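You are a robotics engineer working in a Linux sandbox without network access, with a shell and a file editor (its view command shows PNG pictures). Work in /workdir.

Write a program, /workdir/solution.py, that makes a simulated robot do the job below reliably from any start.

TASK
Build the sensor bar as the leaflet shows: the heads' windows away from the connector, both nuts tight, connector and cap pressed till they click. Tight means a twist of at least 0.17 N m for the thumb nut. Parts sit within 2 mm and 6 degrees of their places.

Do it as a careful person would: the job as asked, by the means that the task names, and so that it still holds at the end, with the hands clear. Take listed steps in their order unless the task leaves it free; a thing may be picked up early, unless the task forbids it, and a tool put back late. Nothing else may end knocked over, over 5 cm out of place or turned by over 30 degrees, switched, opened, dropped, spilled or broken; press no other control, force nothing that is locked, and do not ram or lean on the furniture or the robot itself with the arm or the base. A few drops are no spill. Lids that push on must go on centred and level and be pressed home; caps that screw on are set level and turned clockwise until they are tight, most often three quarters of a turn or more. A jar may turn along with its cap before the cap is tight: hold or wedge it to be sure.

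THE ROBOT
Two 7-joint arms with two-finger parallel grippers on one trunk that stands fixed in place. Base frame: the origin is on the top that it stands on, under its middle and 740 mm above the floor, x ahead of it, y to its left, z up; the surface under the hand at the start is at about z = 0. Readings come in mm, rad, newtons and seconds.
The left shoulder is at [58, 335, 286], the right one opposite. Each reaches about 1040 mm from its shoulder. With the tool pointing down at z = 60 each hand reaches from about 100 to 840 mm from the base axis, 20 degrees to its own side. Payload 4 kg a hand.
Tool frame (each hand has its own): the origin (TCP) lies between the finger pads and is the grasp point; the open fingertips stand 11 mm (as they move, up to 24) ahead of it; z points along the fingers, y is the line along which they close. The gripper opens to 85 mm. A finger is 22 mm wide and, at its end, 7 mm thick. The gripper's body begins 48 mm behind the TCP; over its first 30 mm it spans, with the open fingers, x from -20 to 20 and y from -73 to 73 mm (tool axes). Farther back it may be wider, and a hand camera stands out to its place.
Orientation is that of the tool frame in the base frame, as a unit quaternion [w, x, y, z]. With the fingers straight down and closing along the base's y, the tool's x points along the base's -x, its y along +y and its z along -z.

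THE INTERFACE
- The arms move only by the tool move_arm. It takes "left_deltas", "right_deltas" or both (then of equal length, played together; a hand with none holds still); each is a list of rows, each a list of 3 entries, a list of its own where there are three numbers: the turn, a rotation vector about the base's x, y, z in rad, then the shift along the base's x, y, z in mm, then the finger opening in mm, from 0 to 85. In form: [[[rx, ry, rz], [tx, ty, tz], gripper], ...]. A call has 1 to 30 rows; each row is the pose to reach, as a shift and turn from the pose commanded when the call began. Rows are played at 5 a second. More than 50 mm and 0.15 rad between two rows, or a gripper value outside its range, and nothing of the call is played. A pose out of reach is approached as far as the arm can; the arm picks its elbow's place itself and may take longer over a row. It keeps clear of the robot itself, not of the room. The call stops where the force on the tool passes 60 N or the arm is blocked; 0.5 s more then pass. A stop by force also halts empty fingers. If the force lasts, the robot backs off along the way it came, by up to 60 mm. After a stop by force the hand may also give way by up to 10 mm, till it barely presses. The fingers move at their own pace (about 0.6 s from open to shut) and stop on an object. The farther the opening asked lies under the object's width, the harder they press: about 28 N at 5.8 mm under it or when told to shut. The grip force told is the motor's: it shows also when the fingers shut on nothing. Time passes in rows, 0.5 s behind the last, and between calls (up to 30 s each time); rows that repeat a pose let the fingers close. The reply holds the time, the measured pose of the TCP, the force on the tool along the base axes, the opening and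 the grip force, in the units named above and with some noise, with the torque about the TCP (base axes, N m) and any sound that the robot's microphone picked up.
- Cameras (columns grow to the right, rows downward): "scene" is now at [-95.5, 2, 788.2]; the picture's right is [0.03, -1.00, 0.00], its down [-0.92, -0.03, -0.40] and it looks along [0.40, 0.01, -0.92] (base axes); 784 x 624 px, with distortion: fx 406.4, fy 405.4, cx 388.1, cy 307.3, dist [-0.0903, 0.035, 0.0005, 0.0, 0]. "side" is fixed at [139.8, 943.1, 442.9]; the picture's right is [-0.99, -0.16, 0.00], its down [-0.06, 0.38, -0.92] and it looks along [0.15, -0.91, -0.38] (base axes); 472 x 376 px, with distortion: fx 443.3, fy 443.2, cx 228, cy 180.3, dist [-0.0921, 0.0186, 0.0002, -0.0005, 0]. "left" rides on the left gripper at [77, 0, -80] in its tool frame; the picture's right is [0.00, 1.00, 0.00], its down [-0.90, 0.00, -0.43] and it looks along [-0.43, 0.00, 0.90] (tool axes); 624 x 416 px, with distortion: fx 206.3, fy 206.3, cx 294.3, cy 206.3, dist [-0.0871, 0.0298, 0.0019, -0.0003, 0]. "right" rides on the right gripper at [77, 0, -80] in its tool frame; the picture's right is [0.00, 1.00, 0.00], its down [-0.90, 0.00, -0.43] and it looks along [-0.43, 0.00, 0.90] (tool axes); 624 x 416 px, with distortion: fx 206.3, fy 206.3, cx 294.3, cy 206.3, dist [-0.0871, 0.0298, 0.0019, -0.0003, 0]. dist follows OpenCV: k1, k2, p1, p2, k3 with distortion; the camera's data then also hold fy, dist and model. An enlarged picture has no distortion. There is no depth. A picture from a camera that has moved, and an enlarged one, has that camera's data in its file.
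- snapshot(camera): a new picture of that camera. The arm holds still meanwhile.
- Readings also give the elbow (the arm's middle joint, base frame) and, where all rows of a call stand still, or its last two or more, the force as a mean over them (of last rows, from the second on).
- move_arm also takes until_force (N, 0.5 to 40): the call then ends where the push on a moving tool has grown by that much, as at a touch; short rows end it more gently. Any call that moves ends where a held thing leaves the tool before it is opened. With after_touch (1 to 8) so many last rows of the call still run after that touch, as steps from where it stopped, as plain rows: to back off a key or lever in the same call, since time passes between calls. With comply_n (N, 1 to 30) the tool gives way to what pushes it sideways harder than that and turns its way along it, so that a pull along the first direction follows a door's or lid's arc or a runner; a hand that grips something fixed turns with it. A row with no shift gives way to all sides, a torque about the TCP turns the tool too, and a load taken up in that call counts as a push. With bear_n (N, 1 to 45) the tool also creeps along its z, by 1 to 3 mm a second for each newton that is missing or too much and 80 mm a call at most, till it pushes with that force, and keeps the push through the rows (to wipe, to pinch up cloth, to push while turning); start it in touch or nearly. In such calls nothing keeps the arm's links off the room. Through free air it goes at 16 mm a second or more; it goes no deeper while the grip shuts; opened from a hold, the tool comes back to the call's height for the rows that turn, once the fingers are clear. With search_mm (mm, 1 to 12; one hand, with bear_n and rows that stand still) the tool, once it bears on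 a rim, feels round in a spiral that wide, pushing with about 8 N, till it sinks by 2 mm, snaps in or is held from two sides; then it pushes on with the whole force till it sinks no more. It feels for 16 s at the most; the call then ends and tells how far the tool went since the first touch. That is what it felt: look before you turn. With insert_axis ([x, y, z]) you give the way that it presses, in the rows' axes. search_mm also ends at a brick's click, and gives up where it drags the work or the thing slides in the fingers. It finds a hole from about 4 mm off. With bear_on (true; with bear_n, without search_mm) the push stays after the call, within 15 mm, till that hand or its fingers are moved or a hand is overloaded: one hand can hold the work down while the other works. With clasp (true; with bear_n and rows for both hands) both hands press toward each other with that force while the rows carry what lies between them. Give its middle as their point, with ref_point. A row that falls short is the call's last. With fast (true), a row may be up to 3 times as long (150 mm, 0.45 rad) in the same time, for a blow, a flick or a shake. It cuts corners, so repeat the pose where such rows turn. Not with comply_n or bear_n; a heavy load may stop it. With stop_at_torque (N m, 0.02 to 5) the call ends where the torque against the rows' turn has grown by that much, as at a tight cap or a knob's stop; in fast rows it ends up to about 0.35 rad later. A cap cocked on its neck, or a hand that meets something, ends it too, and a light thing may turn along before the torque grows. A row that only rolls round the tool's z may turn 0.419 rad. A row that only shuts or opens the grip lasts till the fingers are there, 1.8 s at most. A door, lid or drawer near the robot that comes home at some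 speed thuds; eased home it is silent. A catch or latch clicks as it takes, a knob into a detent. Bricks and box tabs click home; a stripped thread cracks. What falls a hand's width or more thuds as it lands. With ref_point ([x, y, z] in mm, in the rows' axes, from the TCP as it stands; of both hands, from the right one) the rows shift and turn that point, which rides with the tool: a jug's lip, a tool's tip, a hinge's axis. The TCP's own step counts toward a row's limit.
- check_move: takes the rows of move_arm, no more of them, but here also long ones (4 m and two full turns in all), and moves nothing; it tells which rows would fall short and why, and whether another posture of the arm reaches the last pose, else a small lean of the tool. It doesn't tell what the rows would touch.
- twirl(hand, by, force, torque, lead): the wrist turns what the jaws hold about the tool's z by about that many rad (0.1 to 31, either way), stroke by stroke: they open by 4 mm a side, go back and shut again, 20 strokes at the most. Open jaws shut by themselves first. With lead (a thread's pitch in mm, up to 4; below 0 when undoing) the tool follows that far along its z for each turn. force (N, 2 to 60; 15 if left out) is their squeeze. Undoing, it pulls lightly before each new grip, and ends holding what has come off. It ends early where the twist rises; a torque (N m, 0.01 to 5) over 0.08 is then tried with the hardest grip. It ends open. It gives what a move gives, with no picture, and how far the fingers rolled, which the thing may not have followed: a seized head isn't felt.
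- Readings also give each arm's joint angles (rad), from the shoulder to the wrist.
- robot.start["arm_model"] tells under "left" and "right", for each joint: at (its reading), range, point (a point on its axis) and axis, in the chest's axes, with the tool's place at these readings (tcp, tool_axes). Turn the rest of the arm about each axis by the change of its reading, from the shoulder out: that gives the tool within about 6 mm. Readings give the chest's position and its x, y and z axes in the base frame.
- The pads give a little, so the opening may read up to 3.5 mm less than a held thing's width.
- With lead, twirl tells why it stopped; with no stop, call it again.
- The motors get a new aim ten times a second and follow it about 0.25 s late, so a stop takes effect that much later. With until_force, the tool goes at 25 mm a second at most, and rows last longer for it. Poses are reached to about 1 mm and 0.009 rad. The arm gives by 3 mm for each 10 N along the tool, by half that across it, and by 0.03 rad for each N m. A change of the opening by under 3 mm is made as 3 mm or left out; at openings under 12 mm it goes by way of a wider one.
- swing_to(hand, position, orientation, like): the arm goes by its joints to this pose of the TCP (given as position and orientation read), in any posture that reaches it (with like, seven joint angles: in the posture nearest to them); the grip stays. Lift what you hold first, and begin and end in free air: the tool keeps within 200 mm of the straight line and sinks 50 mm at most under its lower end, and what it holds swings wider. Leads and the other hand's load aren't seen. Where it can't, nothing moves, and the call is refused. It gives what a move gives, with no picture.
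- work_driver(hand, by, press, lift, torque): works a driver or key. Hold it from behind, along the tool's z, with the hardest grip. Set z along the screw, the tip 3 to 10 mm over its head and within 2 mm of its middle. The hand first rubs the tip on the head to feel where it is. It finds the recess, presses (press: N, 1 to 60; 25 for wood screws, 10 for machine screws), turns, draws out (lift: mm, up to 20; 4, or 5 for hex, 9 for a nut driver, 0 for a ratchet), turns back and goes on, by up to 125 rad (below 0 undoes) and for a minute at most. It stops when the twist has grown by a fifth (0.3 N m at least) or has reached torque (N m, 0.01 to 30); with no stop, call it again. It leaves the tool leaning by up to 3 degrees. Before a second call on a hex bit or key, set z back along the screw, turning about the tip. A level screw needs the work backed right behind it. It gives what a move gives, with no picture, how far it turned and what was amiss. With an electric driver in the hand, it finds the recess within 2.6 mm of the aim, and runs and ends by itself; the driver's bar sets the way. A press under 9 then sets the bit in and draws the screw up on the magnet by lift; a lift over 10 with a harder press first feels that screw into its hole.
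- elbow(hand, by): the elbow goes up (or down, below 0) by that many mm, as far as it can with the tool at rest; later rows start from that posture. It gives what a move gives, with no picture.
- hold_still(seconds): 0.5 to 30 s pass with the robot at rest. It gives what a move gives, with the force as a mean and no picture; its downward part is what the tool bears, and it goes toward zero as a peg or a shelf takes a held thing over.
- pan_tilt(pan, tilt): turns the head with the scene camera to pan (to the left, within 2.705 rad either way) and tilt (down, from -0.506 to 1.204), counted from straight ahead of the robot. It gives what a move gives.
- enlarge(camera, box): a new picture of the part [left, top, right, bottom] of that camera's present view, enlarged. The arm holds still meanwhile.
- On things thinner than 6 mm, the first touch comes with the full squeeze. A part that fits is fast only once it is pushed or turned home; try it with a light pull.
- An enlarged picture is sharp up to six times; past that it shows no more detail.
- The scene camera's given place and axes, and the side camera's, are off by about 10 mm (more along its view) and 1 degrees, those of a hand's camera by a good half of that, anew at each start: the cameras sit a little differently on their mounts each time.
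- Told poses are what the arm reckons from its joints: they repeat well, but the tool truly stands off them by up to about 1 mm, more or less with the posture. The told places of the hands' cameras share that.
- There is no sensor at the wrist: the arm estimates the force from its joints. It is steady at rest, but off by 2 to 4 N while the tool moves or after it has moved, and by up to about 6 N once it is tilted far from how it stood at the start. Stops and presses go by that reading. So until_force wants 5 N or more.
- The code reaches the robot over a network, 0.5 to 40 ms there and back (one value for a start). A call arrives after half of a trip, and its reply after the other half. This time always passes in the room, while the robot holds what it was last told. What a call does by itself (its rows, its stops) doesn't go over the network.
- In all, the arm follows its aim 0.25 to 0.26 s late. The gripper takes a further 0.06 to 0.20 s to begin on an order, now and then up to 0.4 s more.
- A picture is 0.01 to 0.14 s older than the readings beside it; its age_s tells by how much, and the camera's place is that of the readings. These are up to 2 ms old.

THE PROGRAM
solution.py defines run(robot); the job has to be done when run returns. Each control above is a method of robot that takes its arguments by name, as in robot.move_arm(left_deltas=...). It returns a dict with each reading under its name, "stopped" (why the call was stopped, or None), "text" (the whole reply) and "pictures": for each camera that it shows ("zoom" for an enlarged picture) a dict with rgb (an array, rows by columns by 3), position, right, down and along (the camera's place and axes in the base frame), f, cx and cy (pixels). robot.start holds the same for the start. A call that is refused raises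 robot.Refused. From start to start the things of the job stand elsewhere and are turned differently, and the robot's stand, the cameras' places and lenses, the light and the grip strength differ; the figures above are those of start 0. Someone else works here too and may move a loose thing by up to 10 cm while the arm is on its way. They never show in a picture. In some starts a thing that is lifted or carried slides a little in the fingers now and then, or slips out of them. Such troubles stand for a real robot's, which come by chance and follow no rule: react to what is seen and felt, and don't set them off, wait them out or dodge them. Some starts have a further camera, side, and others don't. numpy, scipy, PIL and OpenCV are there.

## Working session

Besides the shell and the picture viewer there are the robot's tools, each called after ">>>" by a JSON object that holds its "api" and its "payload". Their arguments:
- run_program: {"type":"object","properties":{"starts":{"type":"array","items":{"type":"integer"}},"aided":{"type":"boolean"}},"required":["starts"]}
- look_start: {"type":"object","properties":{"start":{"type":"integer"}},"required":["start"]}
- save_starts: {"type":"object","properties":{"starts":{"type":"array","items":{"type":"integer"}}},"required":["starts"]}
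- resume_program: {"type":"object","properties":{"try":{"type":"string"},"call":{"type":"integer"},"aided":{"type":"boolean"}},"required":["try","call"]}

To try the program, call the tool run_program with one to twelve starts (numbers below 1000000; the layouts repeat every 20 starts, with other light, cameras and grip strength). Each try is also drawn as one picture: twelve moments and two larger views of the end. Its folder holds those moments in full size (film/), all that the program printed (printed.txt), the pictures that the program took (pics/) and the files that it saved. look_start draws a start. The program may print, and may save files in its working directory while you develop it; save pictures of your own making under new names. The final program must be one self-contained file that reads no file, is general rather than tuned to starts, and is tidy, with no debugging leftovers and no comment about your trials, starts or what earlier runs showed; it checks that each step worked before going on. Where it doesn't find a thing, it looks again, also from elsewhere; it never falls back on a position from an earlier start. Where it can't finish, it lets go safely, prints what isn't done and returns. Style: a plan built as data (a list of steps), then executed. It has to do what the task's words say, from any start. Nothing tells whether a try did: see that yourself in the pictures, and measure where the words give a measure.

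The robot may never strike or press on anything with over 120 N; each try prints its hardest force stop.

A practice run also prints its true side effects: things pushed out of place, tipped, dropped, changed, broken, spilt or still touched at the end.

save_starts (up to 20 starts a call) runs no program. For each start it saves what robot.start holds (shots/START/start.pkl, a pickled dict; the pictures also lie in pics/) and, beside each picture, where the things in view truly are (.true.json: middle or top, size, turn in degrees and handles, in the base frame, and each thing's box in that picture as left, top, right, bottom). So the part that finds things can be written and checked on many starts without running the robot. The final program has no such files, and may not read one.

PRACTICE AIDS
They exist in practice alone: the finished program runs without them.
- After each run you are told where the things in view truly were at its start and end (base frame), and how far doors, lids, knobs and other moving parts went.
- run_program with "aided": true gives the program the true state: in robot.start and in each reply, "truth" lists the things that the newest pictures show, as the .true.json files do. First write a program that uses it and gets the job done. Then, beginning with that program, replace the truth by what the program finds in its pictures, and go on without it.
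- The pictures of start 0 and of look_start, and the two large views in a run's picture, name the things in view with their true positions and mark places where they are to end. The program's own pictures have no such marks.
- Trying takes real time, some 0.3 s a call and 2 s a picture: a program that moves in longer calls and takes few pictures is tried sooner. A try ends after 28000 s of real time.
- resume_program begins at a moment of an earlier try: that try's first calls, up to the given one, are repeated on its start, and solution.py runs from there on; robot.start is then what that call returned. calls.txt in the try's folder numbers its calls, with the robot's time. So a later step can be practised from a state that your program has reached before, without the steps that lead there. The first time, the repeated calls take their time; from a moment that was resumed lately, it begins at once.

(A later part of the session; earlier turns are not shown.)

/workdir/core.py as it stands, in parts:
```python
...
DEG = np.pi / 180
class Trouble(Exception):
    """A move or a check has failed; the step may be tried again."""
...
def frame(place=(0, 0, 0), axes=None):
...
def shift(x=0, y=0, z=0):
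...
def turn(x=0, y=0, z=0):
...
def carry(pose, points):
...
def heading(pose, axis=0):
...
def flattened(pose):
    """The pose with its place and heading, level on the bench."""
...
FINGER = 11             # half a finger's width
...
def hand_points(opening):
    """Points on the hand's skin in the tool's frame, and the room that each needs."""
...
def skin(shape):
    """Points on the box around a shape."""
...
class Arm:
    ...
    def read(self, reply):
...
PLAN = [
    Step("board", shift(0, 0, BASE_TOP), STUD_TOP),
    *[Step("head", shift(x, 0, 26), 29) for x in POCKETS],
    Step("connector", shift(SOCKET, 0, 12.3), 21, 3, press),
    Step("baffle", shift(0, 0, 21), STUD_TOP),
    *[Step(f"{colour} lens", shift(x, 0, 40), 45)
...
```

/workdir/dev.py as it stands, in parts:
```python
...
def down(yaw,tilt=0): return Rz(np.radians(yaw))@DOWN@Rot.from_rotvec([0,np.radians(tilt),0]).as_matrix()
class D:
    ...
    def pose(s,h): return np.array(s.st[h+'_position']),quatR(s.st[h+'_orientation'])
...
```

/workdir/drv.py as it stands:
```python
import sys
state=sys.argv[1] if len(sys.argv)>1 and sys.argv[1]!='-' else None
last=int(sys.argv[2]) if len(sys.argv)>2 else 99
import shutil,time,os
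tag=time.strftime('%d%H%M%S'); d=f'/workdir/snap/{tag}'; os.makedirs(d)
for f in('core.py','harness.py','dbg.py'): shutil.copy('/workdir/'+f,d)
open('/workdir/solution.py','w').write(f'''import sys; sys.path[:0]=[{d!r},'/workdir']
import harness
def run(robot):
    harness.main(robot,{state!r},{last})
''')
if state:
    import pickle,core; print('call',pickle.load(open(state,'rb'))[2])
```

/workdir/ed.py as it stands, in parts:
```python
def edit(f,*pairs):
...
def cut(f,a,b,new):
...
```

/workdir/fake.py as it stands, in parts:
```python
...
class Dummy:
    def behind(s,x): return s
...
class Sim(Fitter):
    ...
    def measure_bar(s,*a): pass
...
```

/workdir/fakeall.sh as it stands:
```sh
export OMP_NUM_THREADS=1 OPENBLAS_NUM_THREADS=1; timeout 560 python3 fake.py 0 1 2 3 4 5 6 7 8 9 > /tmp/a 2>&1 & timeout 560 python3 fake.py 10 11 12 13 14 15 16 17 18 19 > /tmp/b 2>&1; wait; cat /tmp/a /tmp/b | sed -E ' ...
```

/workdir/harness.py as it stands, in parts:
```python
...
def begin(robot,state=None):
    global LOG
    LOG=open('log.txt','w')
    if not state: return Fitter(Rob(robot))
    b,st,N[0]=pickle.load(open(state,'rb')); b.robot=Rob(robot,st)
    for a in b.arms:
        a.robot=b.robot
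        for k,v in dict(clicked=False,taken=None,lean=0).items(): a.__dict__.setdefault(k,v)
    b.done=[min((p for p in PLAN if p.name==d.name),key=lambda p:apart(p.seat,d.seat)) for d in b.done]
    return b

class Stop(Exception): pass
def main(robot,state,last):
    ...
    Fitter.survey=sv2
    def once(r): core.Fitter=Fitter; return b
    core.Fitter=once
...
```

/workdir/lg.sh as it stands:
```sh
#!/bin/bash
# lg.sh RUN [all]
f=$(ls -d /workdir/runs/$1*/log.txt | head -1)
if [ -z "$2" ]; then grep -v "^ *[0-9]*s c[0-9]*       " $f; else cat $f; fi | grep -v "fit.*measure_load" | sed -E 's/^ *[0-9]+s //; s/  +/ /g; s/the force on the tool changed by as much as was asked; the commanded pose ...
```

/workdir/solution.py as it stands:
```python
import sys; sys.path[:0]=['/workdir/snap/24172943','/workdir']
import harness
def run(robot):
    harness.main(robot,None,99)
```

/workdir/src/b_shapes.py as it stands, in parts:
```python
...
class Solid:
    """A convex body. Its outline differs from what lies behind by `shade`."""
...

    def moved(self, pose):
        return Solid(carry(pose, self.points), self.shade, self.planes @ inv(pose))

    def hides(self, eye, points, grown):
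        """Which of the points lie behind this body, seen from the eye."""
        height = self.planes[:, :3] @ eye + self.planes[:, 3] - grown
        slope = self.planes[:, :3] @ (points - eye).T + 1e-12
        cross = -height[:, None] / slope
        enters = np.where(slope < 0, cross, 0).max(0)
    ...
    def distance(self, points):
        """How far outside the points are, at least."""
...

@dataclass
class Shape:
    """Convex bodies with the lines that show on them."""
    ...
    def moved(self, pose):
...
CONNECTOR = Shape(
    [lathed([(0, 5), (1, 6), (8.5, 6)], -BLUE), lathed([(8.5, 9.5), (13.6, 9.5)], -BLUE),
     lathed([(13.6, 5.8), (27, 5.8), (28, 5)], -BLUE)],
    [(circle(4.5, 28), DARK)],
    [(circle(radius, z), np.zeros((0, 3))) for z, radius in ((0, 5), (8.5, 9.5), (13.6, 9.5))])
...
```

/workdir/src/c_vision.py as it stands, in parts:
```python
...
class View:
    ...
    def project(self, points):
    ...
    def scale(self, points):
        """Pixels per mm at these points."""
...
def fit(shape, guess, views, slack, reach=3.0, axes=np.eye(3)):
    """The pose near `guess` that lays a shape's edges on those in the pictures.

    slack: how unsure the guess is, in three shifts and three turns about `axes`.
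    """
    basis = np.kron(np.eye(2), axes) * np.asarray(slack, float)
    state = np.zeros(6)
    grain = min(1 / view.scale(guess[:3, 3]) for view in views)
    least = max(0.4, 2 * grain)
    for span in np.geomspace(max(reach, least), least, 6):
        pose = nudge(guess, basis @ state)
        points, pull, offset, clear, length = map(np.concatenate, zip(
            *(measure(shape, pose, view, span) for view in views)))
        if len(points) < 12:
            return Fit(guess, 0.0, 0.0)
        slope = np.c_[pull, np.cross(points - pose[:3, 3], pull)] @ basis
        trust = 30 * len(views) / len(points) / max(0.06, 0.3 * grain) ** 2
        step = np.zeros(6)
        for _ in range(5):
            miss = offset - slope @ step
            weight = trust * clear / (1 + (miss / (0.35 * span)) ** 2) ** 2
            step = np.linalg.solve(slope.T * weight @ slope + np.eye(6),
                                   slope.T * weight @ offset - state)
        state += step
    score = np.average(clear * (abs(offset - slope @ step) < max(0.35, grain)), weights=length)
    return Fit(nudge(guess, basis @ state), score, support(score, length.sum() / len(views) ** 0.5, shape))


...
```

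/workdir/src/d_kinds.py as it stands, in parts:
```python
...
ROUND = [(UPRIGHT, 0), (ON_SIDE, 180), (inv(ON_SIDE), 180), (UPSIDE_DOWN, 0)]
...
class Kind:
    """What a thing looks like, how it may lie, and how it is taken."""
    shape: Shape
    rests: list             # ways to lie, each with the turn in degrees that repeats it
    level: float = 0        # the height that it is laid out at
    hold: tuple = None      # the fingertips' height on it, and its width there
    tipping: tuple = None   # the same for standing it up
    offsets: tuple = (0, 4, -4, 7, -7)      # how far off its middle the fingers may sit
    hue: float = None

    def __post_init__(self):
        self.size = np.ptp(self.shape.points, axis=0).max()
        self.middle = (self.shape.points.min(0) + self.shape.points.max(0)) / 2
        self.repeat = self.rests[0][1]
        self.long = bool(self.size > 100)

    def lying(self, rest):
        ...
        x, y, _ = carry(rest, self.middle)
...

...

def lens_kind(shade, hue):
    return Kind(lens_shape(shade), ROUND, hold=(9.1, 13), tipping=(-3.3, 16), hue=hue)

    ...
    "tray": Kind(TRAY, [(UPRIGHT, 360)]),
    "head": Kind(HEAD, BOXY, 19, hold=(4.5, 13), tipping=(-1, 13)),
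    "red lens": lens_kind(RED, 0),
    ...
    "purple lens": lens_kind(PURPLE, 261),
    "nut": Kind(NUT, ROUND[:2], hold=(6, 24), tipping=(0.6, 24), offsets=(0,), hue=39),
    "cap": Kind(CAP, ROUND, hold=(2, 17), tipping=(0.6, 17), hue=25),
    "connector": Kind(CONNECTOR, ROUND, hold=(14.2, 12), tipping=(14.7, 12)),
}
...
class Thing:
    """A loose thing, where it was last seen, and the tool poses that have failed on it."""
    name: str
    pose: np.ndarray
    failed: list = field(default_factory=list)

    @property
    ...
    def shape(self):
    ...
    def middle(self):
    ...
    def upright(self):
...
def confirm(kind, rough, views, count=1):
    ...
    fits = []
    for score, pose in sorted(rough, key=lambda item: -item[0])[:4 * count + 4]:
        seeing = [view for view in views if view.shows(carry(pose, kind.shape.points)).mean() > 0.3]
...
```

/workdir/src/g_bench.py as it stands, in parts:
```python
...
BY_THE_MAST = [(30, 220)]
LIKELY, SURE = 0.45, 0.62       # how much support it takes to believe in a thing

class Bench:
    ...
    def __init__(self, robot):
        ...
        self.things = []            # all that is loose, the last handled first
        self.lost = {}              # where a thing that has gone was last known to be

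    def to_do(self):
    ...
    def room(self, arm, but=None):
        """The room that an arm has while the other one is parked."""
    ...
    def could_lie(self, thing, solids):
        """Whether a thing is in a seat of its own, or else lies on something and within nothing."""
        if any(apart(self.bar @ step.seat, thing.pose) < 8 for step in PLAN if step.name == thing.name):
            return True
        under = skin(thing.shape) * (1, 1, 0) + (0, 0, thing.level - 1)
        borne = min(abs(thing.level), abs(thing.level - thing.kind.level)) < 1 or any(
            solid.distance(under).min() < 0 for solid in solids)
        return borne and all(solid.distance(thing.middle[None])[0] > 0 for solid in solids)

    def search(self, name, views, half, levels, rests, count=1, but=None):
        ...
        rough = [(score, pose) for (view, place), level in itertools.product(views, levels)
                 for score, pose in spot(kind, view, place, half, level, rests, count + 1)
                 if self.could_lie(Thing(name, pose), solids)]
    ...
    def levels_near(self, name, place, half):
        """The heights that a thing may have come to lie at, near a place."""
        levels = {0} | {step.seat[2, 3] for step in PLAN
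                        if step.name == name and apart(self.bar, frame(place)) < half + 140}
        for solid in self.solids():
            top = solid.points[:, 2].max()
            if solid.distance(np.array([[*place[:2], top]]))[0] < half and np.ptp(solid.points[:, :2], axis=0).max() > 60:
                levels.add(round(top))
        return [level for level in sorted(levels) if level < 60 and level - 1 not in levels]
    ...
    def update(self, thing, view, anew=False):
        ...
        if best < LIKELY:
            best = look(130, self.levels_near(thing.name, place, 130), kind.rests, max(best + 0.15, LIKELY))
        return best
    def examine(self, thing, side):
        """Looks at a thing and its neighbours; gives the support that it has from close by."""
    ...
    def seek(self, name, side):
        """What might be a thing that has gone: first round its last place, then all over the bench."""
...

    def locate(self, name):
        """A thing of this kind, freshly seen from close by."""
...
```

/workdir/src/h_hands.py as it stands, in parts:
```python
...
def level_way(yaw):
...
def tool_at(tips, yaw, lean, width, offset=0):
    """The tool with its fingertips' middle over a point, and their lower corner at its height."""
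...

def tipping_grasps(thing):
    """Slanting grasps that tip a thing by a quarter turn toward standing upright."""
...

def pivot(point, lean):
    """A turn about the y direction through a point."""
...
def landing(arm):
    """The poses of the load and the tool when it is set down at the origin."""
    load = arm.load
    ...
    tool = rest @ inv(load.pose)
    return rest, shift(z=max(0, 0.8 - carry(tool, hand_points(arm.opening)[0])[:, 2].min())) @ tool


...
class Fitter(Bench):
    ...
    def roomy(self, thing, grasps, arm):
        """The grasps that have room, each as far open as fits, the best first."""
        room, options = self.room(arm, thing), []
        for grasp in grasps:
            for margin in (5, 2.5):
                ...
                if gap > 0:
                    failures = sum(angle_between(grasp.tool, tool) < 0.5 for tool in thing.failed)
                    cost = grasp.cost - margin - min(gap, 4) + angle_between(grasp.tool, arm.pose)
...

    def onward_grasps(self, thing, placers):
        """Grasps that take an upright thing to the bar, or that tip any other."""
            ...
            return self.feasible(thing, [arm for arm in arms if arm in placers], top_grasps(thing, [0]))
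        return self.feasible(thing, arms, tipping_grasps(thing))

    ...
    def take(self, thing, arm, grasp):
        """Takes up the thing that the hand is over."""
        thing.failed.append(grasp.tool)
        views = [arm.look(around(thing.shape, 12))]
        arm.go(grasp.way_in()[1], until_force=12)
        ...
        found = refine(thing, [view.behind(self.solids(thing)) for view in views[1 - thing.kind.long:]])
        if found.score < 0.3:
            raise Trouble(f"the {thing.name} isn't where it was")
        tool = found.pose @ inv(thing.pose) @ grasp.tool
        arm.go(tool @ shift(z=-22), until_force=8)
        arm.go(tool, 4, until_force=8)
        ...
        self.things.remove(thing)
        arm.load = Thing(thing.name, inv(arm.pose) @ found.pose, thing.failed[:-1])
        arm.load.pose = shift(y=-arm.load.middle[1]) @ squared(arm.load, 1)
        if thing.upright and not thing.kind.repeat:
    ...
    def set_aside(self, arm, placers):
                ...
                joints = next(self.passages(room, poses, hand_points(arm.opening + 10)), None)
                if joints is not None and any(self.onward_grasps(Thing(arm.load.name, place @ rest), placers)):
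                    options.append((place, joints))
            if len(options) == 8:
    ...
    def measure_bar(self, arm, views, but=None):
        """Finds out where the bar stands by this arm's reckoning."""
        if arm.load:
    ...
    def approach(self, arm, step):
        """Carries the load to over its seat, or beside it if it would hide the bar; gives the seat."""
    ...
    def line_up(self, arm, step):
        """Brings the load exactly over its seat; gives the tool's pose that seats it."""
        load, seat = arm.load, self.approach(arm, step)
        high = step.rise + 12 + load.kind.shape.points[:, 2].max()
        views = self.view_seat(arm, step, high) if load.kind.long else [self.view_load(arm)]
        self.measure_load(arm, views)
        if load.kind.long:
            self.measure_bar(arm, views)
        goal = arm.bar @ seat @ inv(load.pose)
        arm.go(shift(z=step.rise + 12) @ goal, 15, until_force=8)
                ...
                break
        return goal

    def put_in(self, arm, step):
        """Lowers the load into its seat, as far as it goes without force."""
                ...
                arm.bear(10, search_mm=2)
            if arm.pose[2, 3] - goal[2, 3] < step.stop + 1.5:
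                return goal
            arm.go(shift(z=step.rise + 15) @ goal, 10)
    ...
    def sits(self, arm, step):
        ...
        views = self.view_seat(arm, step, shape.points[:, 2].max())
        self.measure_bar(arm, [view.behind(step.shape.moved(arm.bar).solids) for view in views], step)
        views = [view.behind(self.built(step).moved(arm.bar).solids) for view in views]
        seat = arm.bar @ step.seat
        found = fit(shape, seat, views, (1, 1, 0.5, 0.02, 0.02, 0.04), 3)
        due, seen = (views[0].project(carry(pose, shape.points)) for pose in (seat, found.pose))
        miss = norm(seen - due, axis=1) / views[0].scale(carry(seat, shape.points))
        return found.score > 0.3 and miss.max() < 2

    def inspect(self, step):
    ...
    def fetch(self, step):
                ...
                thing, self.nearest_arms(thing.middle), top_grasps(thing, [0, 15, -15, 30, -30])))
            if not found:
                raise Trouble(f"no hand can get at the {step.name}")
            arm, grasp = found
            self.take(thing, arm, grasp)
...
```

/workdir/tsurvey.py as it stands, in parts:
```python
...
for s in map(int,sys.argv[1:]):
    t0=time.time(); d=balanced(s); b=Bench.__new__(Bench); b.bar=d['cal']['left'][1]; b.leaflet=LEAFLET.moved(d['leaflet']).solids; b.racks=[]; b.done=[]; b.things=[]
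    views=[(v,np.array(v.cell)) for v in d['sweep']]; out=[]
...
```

```bash
cd /workdir && rm -rf src_old4 && cp -r src src_old4 && python3 - <<'EOF'
from ed import *
edit('b_shapes.py','''    def moved(self, pose):
        return Solid(carry(pose, self.points), self.shade, self.planes @ inv(pose))
''','''    def moved(self, pose):
        return Solid(carry(pose, self.points), self.shade, self.planes @ inv(pose))

    @property
    def broad(self):
        """Whether things may lie on it."""
        return np.ptp(self.points[:, :2], axis=0).max() > 60
''')
edit('c_vision.py','30 * len(views) / len(points) /','30 * len(views) / max(len(points), 100) /')
edit('d_kinds.py',
'''    tipping: tuple = None   # the same for standing it up
''','''    tipping: float = 0.6    # the fingertips' height on it when it has been stood up
''',
'tipping=(-3.3, 16)','tipping=-3.3','tipping=(-1, 13)','tipping=-1',
' tipping=(0.6, 24),','',' tipping=(0.6, 17),','',
'Kind(CONNECTOR, ROUND, hold=(14.2, 12), tipping=(14.7, 12))','Kind(CONNECTOR, ROUND + [(turn(x=105.4 * DEG), 360)], hold=(14.2, 12))',
'''    """A loose thing, where it was last seen, and the tool poses that have failed on it."""''','''    """A loose thing, and where it was last seen."""''',
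'''    failed: list = field(default_factory=list)
''','',
'[:4 * count + 4]','[:40]')
edit('g_bench.py',
'LIKELY, SURE = 0.45, 0.62 ','LIKELY, SURE = 0.45, 0.72 ',
'''        self.lost = {} ''','''        self.failures = []          # the tool's poses at which nothing was got hold of
        self.lost = {} ''',
'''for step in PLAN if step.name == thing.name):
            return True
        under = skin(thing.shape) * (1, 1, 0) + (0, 0, thing.level - 1)
        borne = min(abs(thing.level), abs(thing.level - thing.kind.level)) < 1 or any(
            solid.distance(under).min() < 0 for solid in solids)
''','''for step in self.to_do() if step.name == thing.name):
            return True
        under = skin(thing.shape) * (1, 1, 0) + (0, 0, thing.level)
        borne = thing.level < 1 + thing.kind.level * thing.kind.long or any(
            solid.broad and solid.distance(under).min() < 4.5 for solid in solids)
''',
'''            if solid.distance(np.array([[*place[:2], top]]))[0] < half and np.ptp(solid.points[:, :2], axis=0).max() > 60:
''','''            if solid.broad and solid.distance(np.array([[*place[:2], top]]))[0] < half:
''',
'''levels = {0} | {step.seat[2, 3] for step in PLAN
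''','''levels = {0} | {step.seat[2, 3] for step in self.to_do()
''',
'max(best + 0.15, LIKELY)','max(best + 0.2, LIKELY)',
'rests, count + 1)','rests, count + 2)')
cut('g_bench.py','    def locate(self, name):',None,'''    def failures_at(self, thing):
        return [tool for tool in self.failures
                if norm(tool[:2, 3] - thing.middle[:2]) < 15 + thing.kind.size / 4]

    def candidates(self, name):
        """What to examine for a thing of this kind, and from which side: first where it is known to be."""
        known = [thing for thing in self.things if thing.name == name]
        if len(known) >= sum(step.name == name for step in self.to_do()):
            self.things.remove(known[0])
            self.lost[name] = known[0].middle
            yield from ((replace(known[0]), side) for side in (0, 1))
        yield from ((thing, side) for side in (0, 1) for thing in self.seek(name, side))

    def locate(self, name):
        """The likeliest thing of this kind, seen from close by."""
        known, found = [thing.middle for thing in self.things if thing.name == name], []
        for thing, side in self.candidates(name):
            self.things.insert(0, thing)
            try:
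                evidence = self.examine(thing, side + len(self.failures))
            finally:
                self.things.remove(thing)
            expected = any(norm(thing.middle - place) < 12 for place in known)
            credit = evidence + 0.3 * expected - 0.15 * len(self.failures_at(thing))
            if evidence > LIKELY:
                found.append((credit, thing))
                if credit > SURE:
                    break
        if not found:
            raise Trouble(f"no {name} is found")
        self.things.insert(0, max(found, key=operator.itemgetter(0))[1])
        return self.things[0]
''')
cut('h_hands.py','def tipping_grasps','def pivot','''def tipping_grasps(thing, leans):
    """Slanting grasps that tip a thing by about a quarter turn toward standing upright."""
    kind, points, lying = thing.kind, thing.shape.points, thing.pose[2, 2] > -0.7
    droop = -np.arcsin(thing.pose[2, 2]) if lying else 0
    height = kind.tipping + 12 * np.sin(droop) if lying else min(kind.tipping, 0)
    aheads = [heading(thing.pose, 2) + np.pi] if lying else (
        heading(thing.pose) + np.arange(0, 360, 180 if kind.repeat else 30) * DEG)
    for ahead, lean in itertools.product(aheads, np.array(leans) * DEG):
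        way = level_way(ahead)
        width = np.ptp(points @ level_way(ahead + 90 * DEG))
        tips = thing.middle + way * (((points - thing.middle) @ way).max() - height - FINGER * np.cos(lean))
        tips[2] = thing.level + 1
        after = lean - np.sign(lean) * (90 * DEG + droop)
        if abs(after - np.clip(after, *LEANS)) < 8 * DEG:
            yield Grasp(tool_at(tips, ahead + np.pi * (lean > 0), lean, width), width, after,
                        20 * min(abs(lean - 55 * DEG), abs(lean + 25 * DEG)))


''')
edit('h_hands.py',
'''@dataclass
class Grasp:''','''LEANS = (-44 * DEG, 56 * DEG)           # how far the tool can lean with its fingertips at the bench
TIPPING = (55, 50, 45, -35, -40, -45)   # the leans, in degrees, at which a thing is taken to be stood up


@dataclass
class Grasp:''',
'''    """The poses of the load and the tool when it is set down at the origin."""''','''    """The pose in which the load will rest at the origin, and that of the tool that sets it down."""''',
'''    return rest, shift(z=max(0, 0.8 - carry(tool, hand_points(arm.opening)[0])[:, 2].min())) @ tool
''','''    lean = np.arctan2(-tool[0, 2], -tool[2, 2])
    tool = turn(y=np.clip(lean, *LEANS) - lean) @ tool
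    lowest = min(carry(tool, load.shape.points)[:, 2].min(),
                 carry(tool, hand_points(arm.opening)[0])[:, 2].min() - 0.8)
    return rest, shift(z=-lowest) @ tool
''',
'''        room, options = self.room(arm, thing), []
        for grasp in grasps:''','''        room, failed, options = self.room(arm, thing), self.failures_at(thing), []
        for grasp in grasps:''',
'for tool in thing.failed)','for tool in failed)',
'def onward_grasps(self, thing, placers):','def onward_grasps(self, thing, placers, leans=TIPPING):',
'tipping_grasps(thing))','tipping_grasps(thing, leans))',
'        thing.failed.append(grasp.tool)\n','        self.failures.append(grasp.tool)\n',
'''        arm.load = Thing(thing.name, inv(arm.pose) @ found.pose, thing.failed[:-1])
''','''        self.failures.pop()
        arm.load = Thing(thing.name, inv(arm.pose) @ found.pose)
''',
'''                if joints is not None and any(self.onward_grasps(Thing(arm.load.name, place @ rest), placers)):
''','''                onward = self.onward_grasps(Thing(arm.load.name, place @ rest), placers, TIPPING[:1])
                if joints is not None and any(onward):
''',
'''        """Finds out where the bar stands by this arm's reckoning."""''','''        """Finds out where the bar stands by this arm's reckoning; tells whether it is seen."""''',
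'''        if found.score < 0.3:
            raise Trouble("the bar isn't seen")
        arm.bar = found.pose
''','''        if found.score > 0.3:
            arm.bar = found.pose
        return found.score > 0.3
''',
'''        load, seat = arm.load, self.approach(arm, step)
''','''        arm.bar = flattened(arm.bar)
        load, seat = arm.load, self.approach(arm, step)
''',
'''        if load.kind.long:
            self.measure_bar(arm, views)
''','''        seen = load.kind.long and self.measure_bar(arm, views)
''',
'''            self.measure_bar(arm, views)
            last, goal''','''            seen = self.measure_bar(arm, views) or seen
            last, goal''',
'''                break
        return goal
''','''                break
        if not seen:
            raise Trouble("the bar isn't seen")
        return goal
''',
'''            if arm.pose[2, 3] - goal[2, 3] < step.stop + 1.5:
''','''            if arm.pose[2, 3] - goal[2, 3] < step.stop + np.clip((step.rise - step.stop) / 2, 1.5, 3):
''',
'''        self.measure_bar(arm, [view.behind(step.shape.moved(arm.bar).solids) for view in views], step)
''','''        seen = self.measure_bar(arm, [view.behind(step.shape.moved(arm.bar).solids) for view in views], step)
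''',
'''        due, seen = (views[0].project(carry(pose, shape.points)) for pose in (seat, found.pose))
        miss = norm(seen - due, axis=1) / views[0].scale(carry(seat, shape.points))
        return found.score > 0.3 and miss.max() < 2
''','''        due, shown = (views[0].project(carry(pose, shape.points)) for pose in (seat, found.pose))
        miss = norm(shown - due, axis=1) / views[0].scale(carry(seat, shape.points))
        return seen and found.score > 0.3 and miss.max() < 2
''',
'''            if not found:
                raise Trouble(f"no hand''','''            if not found:
                self.failures.append(frame(thing.middle))
                raise Trouble(f"no hand''')
EOF
./build.sh; cat fake.py; sed -i 's/    b.done=\[min/    b.__dict__.setdefault("failures",[]); b.__dict__.setdefault("lost",{})\n    b.done=[min/' harness.py; sed -i 's/b.done=\[\]; b.things=\[\]/b.done=[]; b.things=[]; b.failures=[]/' tsurvey.py
```

```text
"""offline kinematic stand-in for planning tests"""
import core,sys,traceback
from data import *
cv2.setNumThreads(1)
class Fake:
    class Refused(Exception): pass
    def __init__(s,start):
        s.start=start; s.m={k:Arm(s,k) for k in('left','right')}; s.j={k:a.joints for k,a in s.m.items()}; s.op={k:85 for k in s.m}; s.w=0; s.n=0; s.trace=[]
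        for k,a in s.m.items(): s.start[k+'_position']=list(a.chain(a.joints)[2][:3,3])
    def reply(s):
        r={'stopped':None,'text':'heard: snap'}; s.n+=1
        for k,a in s.m.items():
            P=a.chain(s.j[k])[2]; x,y,z,w=Rotation.from_matrix(P[:3,:3]).as_quat()
            r.update({k+'_position':P[:3,3],k+'_orientation':[w,x,y,z],k+'_joint angles':s.j[k],k+'_opening':s.op[k],k+'_grasp_force':0,k+'_force':[0,0,0]})
        return r
    def swing_to(s,hand,position,orientation,like): s.j[hand]=np.array(like); s.trace.append(position); return s.reply()
    def twirl(s,**k): return dict(s.reply(),stopped='rose to the torque')
    def move_arm(s,left_deltas=None,right_deltas=None,**k):
        side='left' if left_deltas else 'right'; a=s.m[side]; P=a.chain(s.j[side])[2]
        for r,t,g in left_deltas or right_deltas:
            lim=a.limits; a.limits=lim+(-.08,.08); j=a.solve(nudge(P,np.r_[t,r]),s.j[side]); a.limits=lim
            if j is None: print('   fake: unreachable',side,P[:3,3],t); break
            s.j[side]=j; s.op[side]=g if g>0 else s.w
        return s.reply()
class Dummy:
    def behind(s,x): return s
    def shows(s,p): return np.zeros(1)
Arm.look=lambda s,p: Dummy()
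core.refine=lambda t,v,reach=4: Fit(t.pose,1,1)
class Sim(Fitter):
    def update(s,*a,**k): return 1.0
    def measure_load(s,a,v): pass
    def measure_bar(s,*a): pass
    def sits(s,*a): return True
    def take(s,t,a,g):
        s.robot.w=g.width; s.notes.append(f"{t.name[:4]}:{a.side[0]}{np.arccos(-g.tool[2,2])/DEG:.0f}"); super().take(t,a,g); s.robot.trace=[]
    def convey(s,a,g):
        s.robot.trace=[]; r=super().convey(a,g); z=max(p[2] for p in s.robot.trace)-28
        if z>85: s.notes.append('HIGH%d'%z)
        return r
def make(n):
    st=pickle.load(open(f'shots/{n}/start.pkl','rb')); b=Sim(Fake(st)); b.notes=[]
    d=pickle.load(open(RUNS[n]+'/data.pkl','rb')); b.bar=d['cal']['left'][1]
    for a in b.arms: a.bar=b.bar
    T=truths(n); l=[t for t in T if t['name']=='leaflet']
    b.leaflet=LEAFLET.moved(shift(*l[0]['centre'][:2])@turn(z=l[0]['yaw']*DEG)@shift(y=-96.5) if l else flattened(d['leaflet'])).solids
    for k,kind in KINDS.items():
        if k=='tray':
            h=[t for t in T if t['name']=='sensor head'][0]; c=true_of(n,k)[0]; b.things.append(Thing(k,shift(*c[:2])@turn(z=h['yaw']*DEG))); continue
        for t in T:
            if t['name']==NAMES.get(k,k):
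                rest=turn(y=np.pi/2) if t['tilt']>45 else UPRIGHT
                b.things.append(Thing(k,shift(*t['centre'][:2],kind.level)@turn(z=t['yaw']*DEG)@kind.lying(rest)))
                if kind.long and kind.level: b.racks+=RACK.moved(b.things[-1].pose@shift(kind.middle[0])).solids
    for a in b.arms: b.park(a)
    return b
if __name__=='__main__':
  for n in map(int,sys.argv[1:]):
    t=time.time(); b=make(n)
    for step in PLAN:
        try:
            try: b.do(step)
            except Trouble as e:
                b.notes.append(f'({e} {[f.name for f in traceback.extract_tb(e.__traceback__)][2:]})'); b.recover(True); b.do(step)
        except Trouble as e:
            b.notes.append(f'\n   !!{step.name}: {e} {[f.name for f in traceback.extract_tb(e.__traceback__)][2:]}\n')
            for a in b.arms:
                a.load=None
                if a not in b.parked: a.slide(shift(z=80)@a.aim)
            b.things=[t for t in b.things if t is not next((t for t in b.things if t.name==step.name),None)]; b.done.append(step)
    print(n,'%.0fs'%(time.time()-t),b.robot.n,' '.join(x for x in b.notes),flush=True)
```

```bash
cd /workdir && sed -i 's/def measure_bar(s,\*a): pass/def measure_bar(s,*a): return True/' fake.py && bash fakeall.sh
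```

```text
0 13s 367 boar:l15 HIGH88 head:l15 conn:r55 HIGH94 HIGH89 nut:r0 nut:r0 cap:r0
1 16s 385 head:l15 head:l30 conn:l35 cove:l15 nut:l0 nut:l0 cap:r0
2 19s 375 conn:r55 HIGH89 cove:l15 nut:r0 nut:r0 cap:l0
3 15s 370 conn:l35 HIGH89 gree:l15 nut:r0 nut:r0 cap:r0
4 37s 396 boar:l15 HIGH88 conn:l35 HIGH89 cove:l15 nut:r0 nut:l0 nut:l0 cap:l0
5 11s 368 head:r15 conn:r50 nut:r0 nut:r0 cap:r0
6 10s 355 conn:r55 nut:l0 nut:l0 cap:r0
7 28s 418 head:r15 conn:r35 red :r30 nut:r15 nut:r0 nut:l15 nut:r0 cap:r0
8 23s 407 head:r30 HIGH85 head:r15 conn:l35 yell:r15 nut:l0 nut:r0 cap:r0
9 11s 365 conn:r50 HIGH87 cove:l15 nut:l0 nut:l0 cap:r0
10 23s 379 conn:l55 HIGH89 HIGH128 nut:r0 nut:r0 cap:l0
11 21s 392 conn:l55 cove:l15 nut:l15 nut:l0 nut:l0 cap:l0
12 15s 373 HIGH85 conn:r55 HIGH87 cove:l30 HIGH111 nut:r0 HIGH96 nut:r0 cap:r0
13 23s 416 head:r30 head:r15 conn:r55 purp:r15 nut:r0 nut:r0 cap:r0
14 20s 396 head:r30 head:r15 conn:r55 yell:r15 nut:r0 nut:r0 cap:r0
15 18s 405 boar:l15 HIGH91 conn:l35 HIGH89 gree:l55 cove:l30 HIGH111 nut:r0 nut:r0 cap:r0
16 31s 411 head:r15 conn:r15 conn:r55 purp:r15 nut:r0 HIGH86 nut:r0 cap:r15 cap:r0
17 25s 361 conn:l35 HIGH97 yell:l15 nut:l0 nut:r0 cap:r0
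18 26s 396 head:r30 conn:l55 HIGH87 cove:r30 HIGH111 nut:r0 nut:r0 cap:r0
19 18s 387 head:l30 conn:r55 red :r15 nut:r0 nut:r15 nut:r0 cap:r0
```

```bash
cd /workdir && export OMP_NUM_THREADS=1 OPENBLAS_NUM_THREADS=1; (timeout 570 python3 tsurvey.py 0 1 2 3 4 5 6 7 8 9 > /tmp/a 2>&1 & timeout 570 python3 tsurvey.py 10 11 12 13 14 15 16 17 18 19 > /tmp/b 2>&1; wait; cat /tmp/a /tmp/b)
```

```text
0 42s baf  1.27/0.95 | boa  1.12/0.88 | cov  1.04/0.63 | tra  0.92/0.51 | hea  0.95/0.43 | red s 0.97/0.00 | gre  1.07/0.00 | yel d 1.01/0.00 | pur  1.07/0.00 | nut  1.33/0.00 | cap  1.22/0.00 | con s 0.88/0.46
1 43s baf  1.23/0.87 | boa  1.45/1.07 | cov  1.26/0.82 | tra  0.93/0.00 | hea  1.16/0.49 | red  1.02/0.00 | gre  1.10/0.00 | yel  1.19/0.00 | pur  1.25/0.00 | nut  1.32/0.00 | cap  1.28/0.00 | con s 0.75/0.50
2 45s baf  1.04/0.71 | boa  1.21/0.87 | cov  1.17/0.86 | tra  1.04/0.00 | hea  1.28/0.58 | red  1.05/0.00 | gre  0.95/0.00 | yel d 0.99/0.00 | pur  1.18/0.00 | nut  1.23/0.00 | cap s 1.08/0.00 | con s 0.73/0.00
3 54s baf  1.19/0.80 | boa  1.51/1.17 | cov  1.30/0.81 | tra  0.69/0.00 | hea  0.71/0.49 | red  1.06/0.00 | gre  0.93/0.00 | yel  1.11/0.00 | pur  0.98/0.00 | nut  1.16/0.00 | cap s 1.05/0.00 | con s 0.88/0.49
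4 38s baf  1.25/0.85 | boa  1.52/1.10 | cov  1.18/0.72 | tra  0.66/0.00 | hea  0.81/0.47 | red s 1.01/0.00 | gre  0.96/0.00 | yel  1.05/0.00 | pur  0.96/0.00 | nut  1.29/0.00 | cap  1.14/0.00 | con s 0.83/0.00
5 47s baf  1.25/0.95 | boa  1.43/1.01 | cov  1.25/0.79 | tra  0.61/0.00 | hea  1.13/0.48 | red  1.12/0.00 | gre  1.00/0.00 | yel  1.08/0.00 | pur  1.06/0.00 | nut  1.07/0.00 | cap d 1.19/0.00 | con s 0.75/0.51
6 45s baf  1.01/0.72 | boa  1.30/0.95 | cov  1.25/0.75 | tra  0.61/0.00 | hea  1.08/0.49 | red  1.00/0.00 | gre  1.04/0.00 | yel  1.17/0.00 | pur  1.11/0.00 | nut  1.12/0.00 | cap  1.15/0.00 | con s 0.73/0.42
7 41s baf  1.12/0.90 | boa  1.39/1.03 | cov  1.21/0.69 | tra  0.71/0.00 | hea  0.84/0.44 | red  1.02/0.00 | gre  1.01/0.00 | yel  1.07/0.00 | pur  1.01/0.00 | nut  1.22/0.00 | cap s 1.16/0.00 | con s 0.64/0.46
8 42s baf  1.20/0.90 | boa  1.42/1.08 | cov  1.13/0.74 | tra  0.63/0.00 | hea  0.80/0.44 | red  1.04/0.00 | gre  1.01/0.00 | yel  1.08/0.00 | pur  1.04/0.00 | nut  1.18/0.00 | cap s 1.15/0.00 | con s 0.85/0.44
9 43s baf  1.29/0.90 | boa  1.55/0.99 | cov  1.23/0.84 | tra  0.99/0.00 | hea  1.44/0.49 | red  1.19/0.00 | gre  1.07/0.00 | yel  1.14/0.73 | pur  1.17/0.00 | nut  1.39/0.00 | cap  1.27/0.00 | con s 0.84/0.48
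10 46s baf  0.94/0.70 | boa  1.03/0.83 | cov  1.07/0.61 | tra  0.62/0.00 | hea  1.14/0.55 | red  1.08/0.00 | gre  1.03/0.00 | yel  1.15/0.00 | pur  1.06/0.00 | nut  1.17/0.00 | cap  1.25/0.00 | con s 0.67/0.00
11 37s baf  1.10/0.82 | boa  1.39/1.12 | cov  1.24/0.71 | tra  0.67/0.00 | hea  1.21/0.60 | red  1.04/0.00 | gre  1.02/0.00 | yel  1.12/0.00 | pur  1.03/0.00 | nut  1.21/0.00 | cap s 1.17/0.00 | con s 0.79/0.00
12 48s baf  1.28/0.90 | boa  1.29/1.05 | cov  1.20/0.72 | tra  0.62/0.00 | hea  1.24/0.00 | red  1.06/0.00 | gre  1.09/0.00 | yel d 1.16/0.00 | pur  1.04/0.00 | nut  1.26/0.00 | cap s 1.17/0.00 | con s 0.71/0.50
13 53s baf  1.08/0.71 | boa  1.38/1.07 | cov  1.38/0.82 | tra  0.71/0.00 | hea  1.34/0.54 | red  1.04/0.00 | gre  1.00/0.00 | yel  1.05/0.00 | pur  1.02/0.00 | nut  1.07/0.00 | cap  1.25/0.00 | con s 0.78/0.43
14 39s baf  1.20/0.78 | boa  1.39/1.07 | cov  1.15/0.69 | tra  0.60/0.00 | hea  0.84/0.58 | red d 1.01/0.00 | gre  1.02/0.00 | yel  1.03/0.00 | pur  1.00/0.00 | nut  1.26/0.00 | cap s 1.12/0.00 | con s 0.64/0.00
15 40s baf  1.16/0.84 | boa  1.02/0.72 | cov  0.91/0.57 | tra  0.84/0.00 | hea  1.36/0.69 | red  1.20/0.00 | gre s 1.08/0.00 | yel  1.14/0.00 | pur  1.09/0.00 | nut  1.19/0.00 | cap  1.22/0.00 | con s 0.74/0.55
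16 38s baf  1.05/0.75 | boa  1.45/1.09 | cov  1.29/0.79 | tra  0.70/0.00 | hea  1.20/0.56 | red  1.06/0.00 | gre  0.97/0.00 | yel  1.03/0.87 | pur  0.98/0.00 | nut  1.23/0.00 | cap s 1.17/0.00 | con s 0.92/0.00
17 39s baf  1.08/0.83 | boa  1.28/1.02 | cov  1.22/0.82 | tra  0.59/0.00 | hea  0.81/0.62 | red  1.04/0.00 | gre d 0.84/0.00 | yel  1.02/0.00 | pur  0.97/0.00 | nut  1.32/0.00 | cap  1.15/0.00 | con s 0.74/0.45
18 42s baf  0.88/0.74 | boa  1.35/1.12 | cov  1.22/0.68 | tra  0.59/0.00 | hea  0.99/0.00 | red  1.07/0.00 | gre  0.94/0.00 | yel  1.12/0.87 | pur  0.99/0.00 | nut  1.26/0.00 | cap s 1.11/0.00 | con s 0.81/0.42
19 45s baf  1.12/0.74 | boa  1.32/0.90 | cov  1.16/0.69 | tra  1.10/0.00 | hea  1.21/0.64 | red  1.04/0.00 | gre  1.07/0.00 | yel  1.11/0.00 | pur  1.11/0.00 | nut  1.37/0.00 | cap  1.23/0.00 | con s 0.59/0.44
```

```bash
cd /workdir && python3 drv.py /workdir/runs/030_start210/state_5.pkl 5; cat solution.py
```

```text
call 211
import sys; sys.path[:0]=['/workdir/snap/24181833','/workdir']
import harness
def run(robot):
    harness.main(robot,'/workdir/runs/030_start210/state_5.pkl',5)
```

>>> {"api": "resume_program", "payload": {"try": "030_start210", "call": 211}}

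```text
start 210: the program ran to its end; ended at 609 s after 103 calls; force stops 0; side effects: none; picture: runs/031_start210/film.png
truly, at the start (base frame, mm): circuit board middle [358.0, 359.0, 17.0], turned -63.0 degrees; light baffle middle [553.0, 392.0, 12.0], turned 94.0 degrees; cover plate middle [284.0, 327.0, 16.0], turned -63.0 degrees; sensor head middle [259.0, -187.0, 24.0], turned -89.0 degrees; red lens middle [319.0, -429.0, 8.0], turned 54.0 degrees; sensor head middle [260.0, -237.0, 24.0], turned -89.0 degrees; green lens middle [449.0, -328.0, 8.0], turned 150.0 degrees; sensor head middle [261.0, -287.0, 24.0], turned -89.0 degrees; yellow lens middle [446.0, -190.0, 8.0], turned -46.0 degrees; sensor head middle [262.0, -337.0, 24.0], turned -89.0 degrees; purple lens middle [431.0, -64.0, 8.0], turned 162.0 degrees; thumb nut middle [207.0, -41.0, 7.0], turned 89.0 degrees; thumb nut middle [203.0, -117.0, 7.0], turned 53.0 degrees; round connector middle [365.0, -73.0, 10.0], turned -94.0 degrees; connector cap middle [171.0, -184.0, 7.0], turned -93.0 degrees; leaflet middle [626.0, 52.0, 133.0], turned -84.0 degrees
truly, at the end (base frame, mm): circuit board middle [315.0, 50.0, 24.0], turned -90.0 degrees; light baffle middle [553.0, 392.0, 12.0], turned 94.0 degrees; cover plate middle [284.0, 327.0, 16.0], turned -63.0 degrees; sensor head middle [315.0, 7.0, 31.0], turned -90.0 degrees; red lens middle [319.0, -429.0, 8.0], turned 54.0 degrees; sensor head middle [315.0, 43.0, 31.0], turned -90.0 degrees; green lens middle [449.0, -328.0, 8.0], turned 150.0 degrees; sensor head middle [315.0, 80.0, 31.0], turned -90.0 degrees; yellow lens middle [446.0, -190.0, 8.0], turned -46.0 degrees; sensor head middle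 [315.0, 115.0, 31.0], turned -90.0 degrees; purple lens middle [431.0, -64.0, 8.0], turned 162.0 degrees; thumb nut middle [207.0, -41.0, 7.0], turned 89.0 degrees; thumb nut middle [203.0, -117.0, 7.0], turned 53.0 degrees; round connector middle [315.0, -45.0, 26.0], turned -35.0 degrees; connector cap middle [171.0, -184.0, 7.0], turned -93.0 degrees
Not fitted: baffle, red lens, green lens, yellow lens, purple lens, cover, nut, nut, cap.
```

```bash
cd /workdir && W=170 ./lg.sh 031 | grep -v "fit.*evidence"
```

```text
c211 STEP 5 connector
c218 search tray [ 321.51 -260.02 0. ] yaw -88.8 tilt 0.0
c218 update tray 0.45 [ 321.51 -260.02 0. ] yaw -88.8 tilt 0.0
c218 update yellow lens 0.83 [ 446.29 -189.3 0. ] yaw 0.4 tilt 0.0
c218 update purple lens 0.63 [431.68 -64.05 0. ] yaw 5.3 tilt 0.0
c218 update connector 0.55 [366.43 -58.84 9.5 ] yaw 175.0 tilt 90.0
c219 search connector [365.56 -58.46 9.5 ] yaw 175.5 tilt 90.0
c219 update connector 0.78 [365.56 -58.46 9.5 ] yaw 175.5 tilt 90.0
c219 fit 8 refine score 0.57 sup 0.78 [ 0.06 -0.1 -0.05] [-0. -0. 0.03]
c219 fit 9 refine score 0.59 sup 0.83 [-0.71 0.77 -2.18] [-0.67 -0.47 0.31]
c224 fit 10 refine score 0.56 sup 0.76 [-0.17 -0.37 -0.04] [ 0.01 -0. 0.21]
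c224 fit 11 refine score 0.49 sup 0.62 [-0.68 0.13 -1.24] [-0.09 0.29 -0.06]
c228 take connector right [368.45 -72.73 25.28] yaw -4.5 tilt 180.0 w 28.0 op 38.0 cost -2.9
c233 measure_load [ 3.83 -13.52 -15.7 ] yaw -0.0 tilt 90.0
c240 search connector [183.56 106.32 12.77] yaw -1.6 tilt 105.4
c240 search connector [183.55 106.29 12.77] yaw -1.5 tilt 105.4
c240 update connector 0.00 [180. 109.93 9.5 ] yaw 180.0 tilt 90.0
c241 search connector [182.12 106.36 12.77] yaw -2.2 tilt 105.4
c241 update connector 0.67 [182.12 106.36 12.77] yaw -2.2 tilt 105.4
c241 fit 18 refine score 0.49 sup 0.67 [-0.06 0. 0.05] [-0.03 0. -0.01]
c241 fit 19 refine score 0.50 sup 0.68 [ -5.1 -0.36 -10.7 ] [-3.11 -1.16 3.61]
c253 fit 20 refine score 0.45 sup 0.59 [ 0.77 -2.07 -0.1 ] [ 0.02 -0. 0.06]
c253 fit 21 refine score 0.50 sup 0.69 [-0.18 1.59 -3.74] [-1.63 -1.54 0.08]
c257 take connector left [181.02 77.7 23.95] yaw 87.8 tilt 125.0 w 19.0 op 29.0 cost -3.6
c262 measure_load [ -7.37 0.23 -30.53] yaw 90.0 tilt 51.5
c269 update nut 1.18 [207.28 -41.48 0. ] yaw 0.4 tilt 0.0
c269 update nut 1.01 [ 202.89 -115.63 0. ] yaw -0.2 tilt 0.0
c269 update cap 0.63 [ 177.93 -185.54 8.5 ] yaw 74.1 tilt 90.0
c269 update connector 0.75 [120. -84.07 0. ] yaw -60.1 tilt 0.0
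c270 search connector [118.12 -84.32 0. ] yaw -1.7 tilt 0.0
c270 update connector 1.05 [118.12 -84.32 0. ] yaw -1.7 tilt 0.0
c270 fit 78 refine score 0.67 sup 1.05 [-0.05 0.06 0.11] [ 0.11 0.07 -0.3 ]
c270 fit 79 refine score 0.67 sup 1.04 [ 0.2 -0.2 0.98] [ 0.48 0.42 -0.31]
c275 fit 80 refine score 0.70 sup 1.09 [-0.14 -0.26 0.18] [ 0.11 0.1 -0.18]
c275 fit 81 refine score 0.70 sup 1.08 [ 0.11 -0.12 0.76] [ 0.51 0.43 -0.88]
c279 take connector left [118.12 -84.32 38.68] yaw -46.7 tilt 180.0 w 12.0 op 22.0 cost -9.0
c283 measure_load [ 0.09 0.25 -37.78] yaw -0.0 tilt 0.1
c286 measure_load [ 0.03 0.24 -37.97] yaw -0.0 tilt 0.3
c286 fit 84 measure_bar score 0.84 sup 0.74 [-0.47 0.66 -0.31] [ 0.16 0.21 -0.18]
c291 put_in connector over goal [-0.41 0.83 1.63]
c292 HEARD ['heard: snap']
c298 fit 85 measure_bar score 0.65 sup 0.99 [-0.17 -0.26 0.86] [ 0.09 -0.05 0.04]
c298 fit 86 sits score 0.68 sup 0.85 [-0.29 0.34 0.97] [ 0.33 -0.05 -0.02]
c298 sits connector True
c298 == saved 6
c301 fit 87 measure_bar score 0.64 sup 0.92 [0.66 0.09 1.26] [-0.14 -0.01 -0.08]
c301 fit 88 sits score 0.78 sup 1.73 [-0.18 -0.61 -0.25] [-1.45 1.12 0.61]
c301 sits head True
c301 inspect head True
c304 fit 89 measure_bar score 0.69 sup 1.22 [-0.12 0.2 -0.57] [ 0.16 -0.25 -0.06]
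c304 fit 90 sits score 0.73 sup 1.60 [-0.44 -0.41 0.24] [-1.2 1.78 0.34]
c304 sits head True
c304 inspect head True
c307 fit 91 measure_bar score 0.76 sup 1.57 [ 0.46 -0.05 -0.36] [ 0.03 -0.28 0.02]
c307 fit 92 sits score 0.74 sup 1.62 [-0.33 -0.07 0.09] [-1.3 1.42 0.31]
c307 sits head True
c307 inspect head True
c310 fit 93 measure_bar score 0.71 sup 1.53 [-0.47 0.12 -0.22] [-0.13 -0.07 0.17]
c310 fit 94 sits score 0.71 sup 1.53 [-0.15 -0.41 0.25] [-1.14 1.7 0.48]
c310 sits head True
c310 inspect head True
c310 == saved t310
c310 RECOVER True
c314 END
```

```bash
cd /workdir && ls runs/030_start208/*.pkl; W=170 ./lg.sh 030_start208 all | grep -B12 -A6 "saved t184"; cat >> harness.py <<'EOF'
EOF
python3 - <<'EOF'
s=open('/workdir/harness.py').read()
if 'resumed' not in s:
    s=s.replace("    def once(r):","    if state and '_t' in os.path.basename(state): rec(b,True)  # resumed in trouble\n    def once(r):")
    open('/workdir/harness.py','w').write(s)
EOF
python3 drv.py /workdir/runs/030_start208/state_t184.pkl 4
```

```text
runs/030_start208/state_0.pkl
runs/030_start208/state_1.pkl
runs/030_start208/state_2.pkl
runs/030_start208/state_t184.pkl
runs/030_start208/state_t199.pkl
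runs/030_start208/state_t204.pkl
runs/030_start208/state_t209.pkl
runs/030_start208/state_t214.pkl
runs/030_start208/state_t219.pkl
runs/030_start208/state_t224.pkl
runs/030_start208/state_t229.pkl
runs/030_start208/state_t231.pkl
c177 move_arm right {'until_force': 8} [ 420.1 -573.6 50.4] F [ 0.1 -0.6 1.4] op 22.8 t 357.1 
c178 move_arm right {'until_force': 8} [ 420.6 -573.2 28.6] F [0.1 0.5 0.8] op 22.8 t 359.1 
c179 move_arm right [ 420.6 -573.2 28.7] F [0.1 0.4 1.2] op 13.2 t 360.4 
c180 move_arm right [ 420.6 -573.6 43.5] F [ 0.1 -0.8 -0.9] op 13.2 t 361.5 
c180 take head right [ 420.31 -573.53 28.96] yaw -90.0 tilt 180.0 w 13.0 op 23.0 cost -8.9
c181 move_arm right [ 420.4 -572.7 62.5] F [-2.4 -1. -1.2] op 12.7 t 362.7 
c182 swing_to right [ 469.4 -455.8 93.2] F [ 0.5 -1.8 -0.4] op 12.7 t 364.2 
c183 swing_to right [ 481.4 -330.2 93.5] F [-0.1 -1.8 -0.2] op 12.7 t 365.9 
c184 swing_to right [ 456.7 -209.8 73.1] F [-0.5 -0.8 0.5] op 0.0 t 367.7 stopped (right hand): the held thing left the tool; the commanded pose is now the measured one 
c184 !! line_up the head has slipped out of the fingers
c184 !! put_in the head has slipped out of the fingers
c184 TROUBLE head the head has slipped out of the fingers
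c184 == saved t184
c184 RECOVER True
c185 move_arm right [ 456.7 -209.9 73.1] F [-0.6 -0.8 0.5] op 8.0 t 368.9 
c186 move_arm right {'until_force': 15} [ 456.8 -209.6 129.8] F [ 0.3 0.6 -0.8] op 8.0 t 371.8 
c186 STEP 2 head
c187 swing_to right [ 456.5 -284.1 179.8] F [-0.7 1.2 -0.2] op 8.0 t 373.2 
c188 search head [ 394.46 -197.41 25. ] yaw 109.7 tilt 180.0; [ 296.95 -125.5 25.5 ] yaw 90.7 tilt 90.0
call 184
```

>>> {"api": "resume_program", "payload": {"try": "030_start208", "call": 184}}

```text
start 208: the program ran to its end; ended at 540 s after 104 calls; force stops 0; side effects: none; picture: runs/032_start208/film.png
truly, at the start (base frame, mm): circuit board middle [294.0, 276.0, 17.0], turned -111.0 degrees; light baffle middle [463.0, 169.0, 12.0], turned 154.0 degrees; cover plate middle [220.0, 309.0, 16.0], turned -111.0 degrees; sensor head middle [250.0, -314.0, 24.0], turned -88.0 degrees; red lens middle [222.0, -232.0, 8.0], turned -137.0 degrees; sensor head middle [252.0, -364.0, 24.0], turned -88.0 degrees; green lens middle [462.0, -136.0, 8.0], turned 31.0 degrees; sensor head middle [254.0, -414.0, 24.0], turned -88.0 degrees; yellow lens middle [185.0, -471.0, 8.0], turned 24.0 degrees; sensor head middle [256.0, -464.0, 24.0], turned -88.0 degrees; purple lens middle [389.0, -182.0, 8.0], turned -67.0 degrees; thumb nut middle [167.0, -47.0, 7.0], turned 38.0 degrees; thumb nut middle [436.0, -476.0, 7.0], turned 84.0 degrees; round connector middle [188.0, -147.0, 10.0], turned 167.0 degrees; connector cap middle [442.0, -356.0, 7.0], turned 75.0 degrees; leaflet middle [622.0, -149.0, 133.0], turned -99.0 degrees
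truly, at the end (base frame, mm): circuit board middle [315.0, -50.0, 24.0], turned -90.0 degrees; light baffle middle [463.0, 169.0, 12.0], turned 154.0 degrees; cover plate middle [220.0, 309.0, 16.0], turned -111.0 degrees; sensor head middle [315.0, -57.0, 31.0], turned -90.0 degrees; red lens middle [222.0, -232.0, 8.0], turned -137.0 degrees; sensor head middle [315.0, 14.0, 31.0], turned -90.0 degrees; green lens middle [462.0, -136.0, 8.0], turned 31.0 degrees; sensor head middle [315.0, -22.0, 31.0], turned -90.0 degrees; yellow lens middle [185.0, -471.0, 8.0], turned 24.0 degrees; sensor head middle [315.0, -93.0, 31.0], turned -90.0 degrees; purple lens middle [389.0, -182.0, 8.0], turned -67.0 degrees; thumb nut middle [167.0, -47.0, 7.0], turned 38.0 degrees; thumb nut middle [436.0, -476.0, 7.0], turned 84.0 degrees; round connector middle [188.0, -147.0, 10.0], turned 167.0 degrees; connector cap middle [442.0, -356.0, 7.0], turned 75.0 degrees
Not fitted: connector, baffle, red lens, green lens, yellow lens, purple lens, cover, nut, nut, cap.
```

```bash
cd /workdir && python3 drv.py - ; df -h /workdir | tail -1; du -sh runs
```

```text
/dev/vda        252G  4.4G   77G   6% /
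2.9G	runs
```

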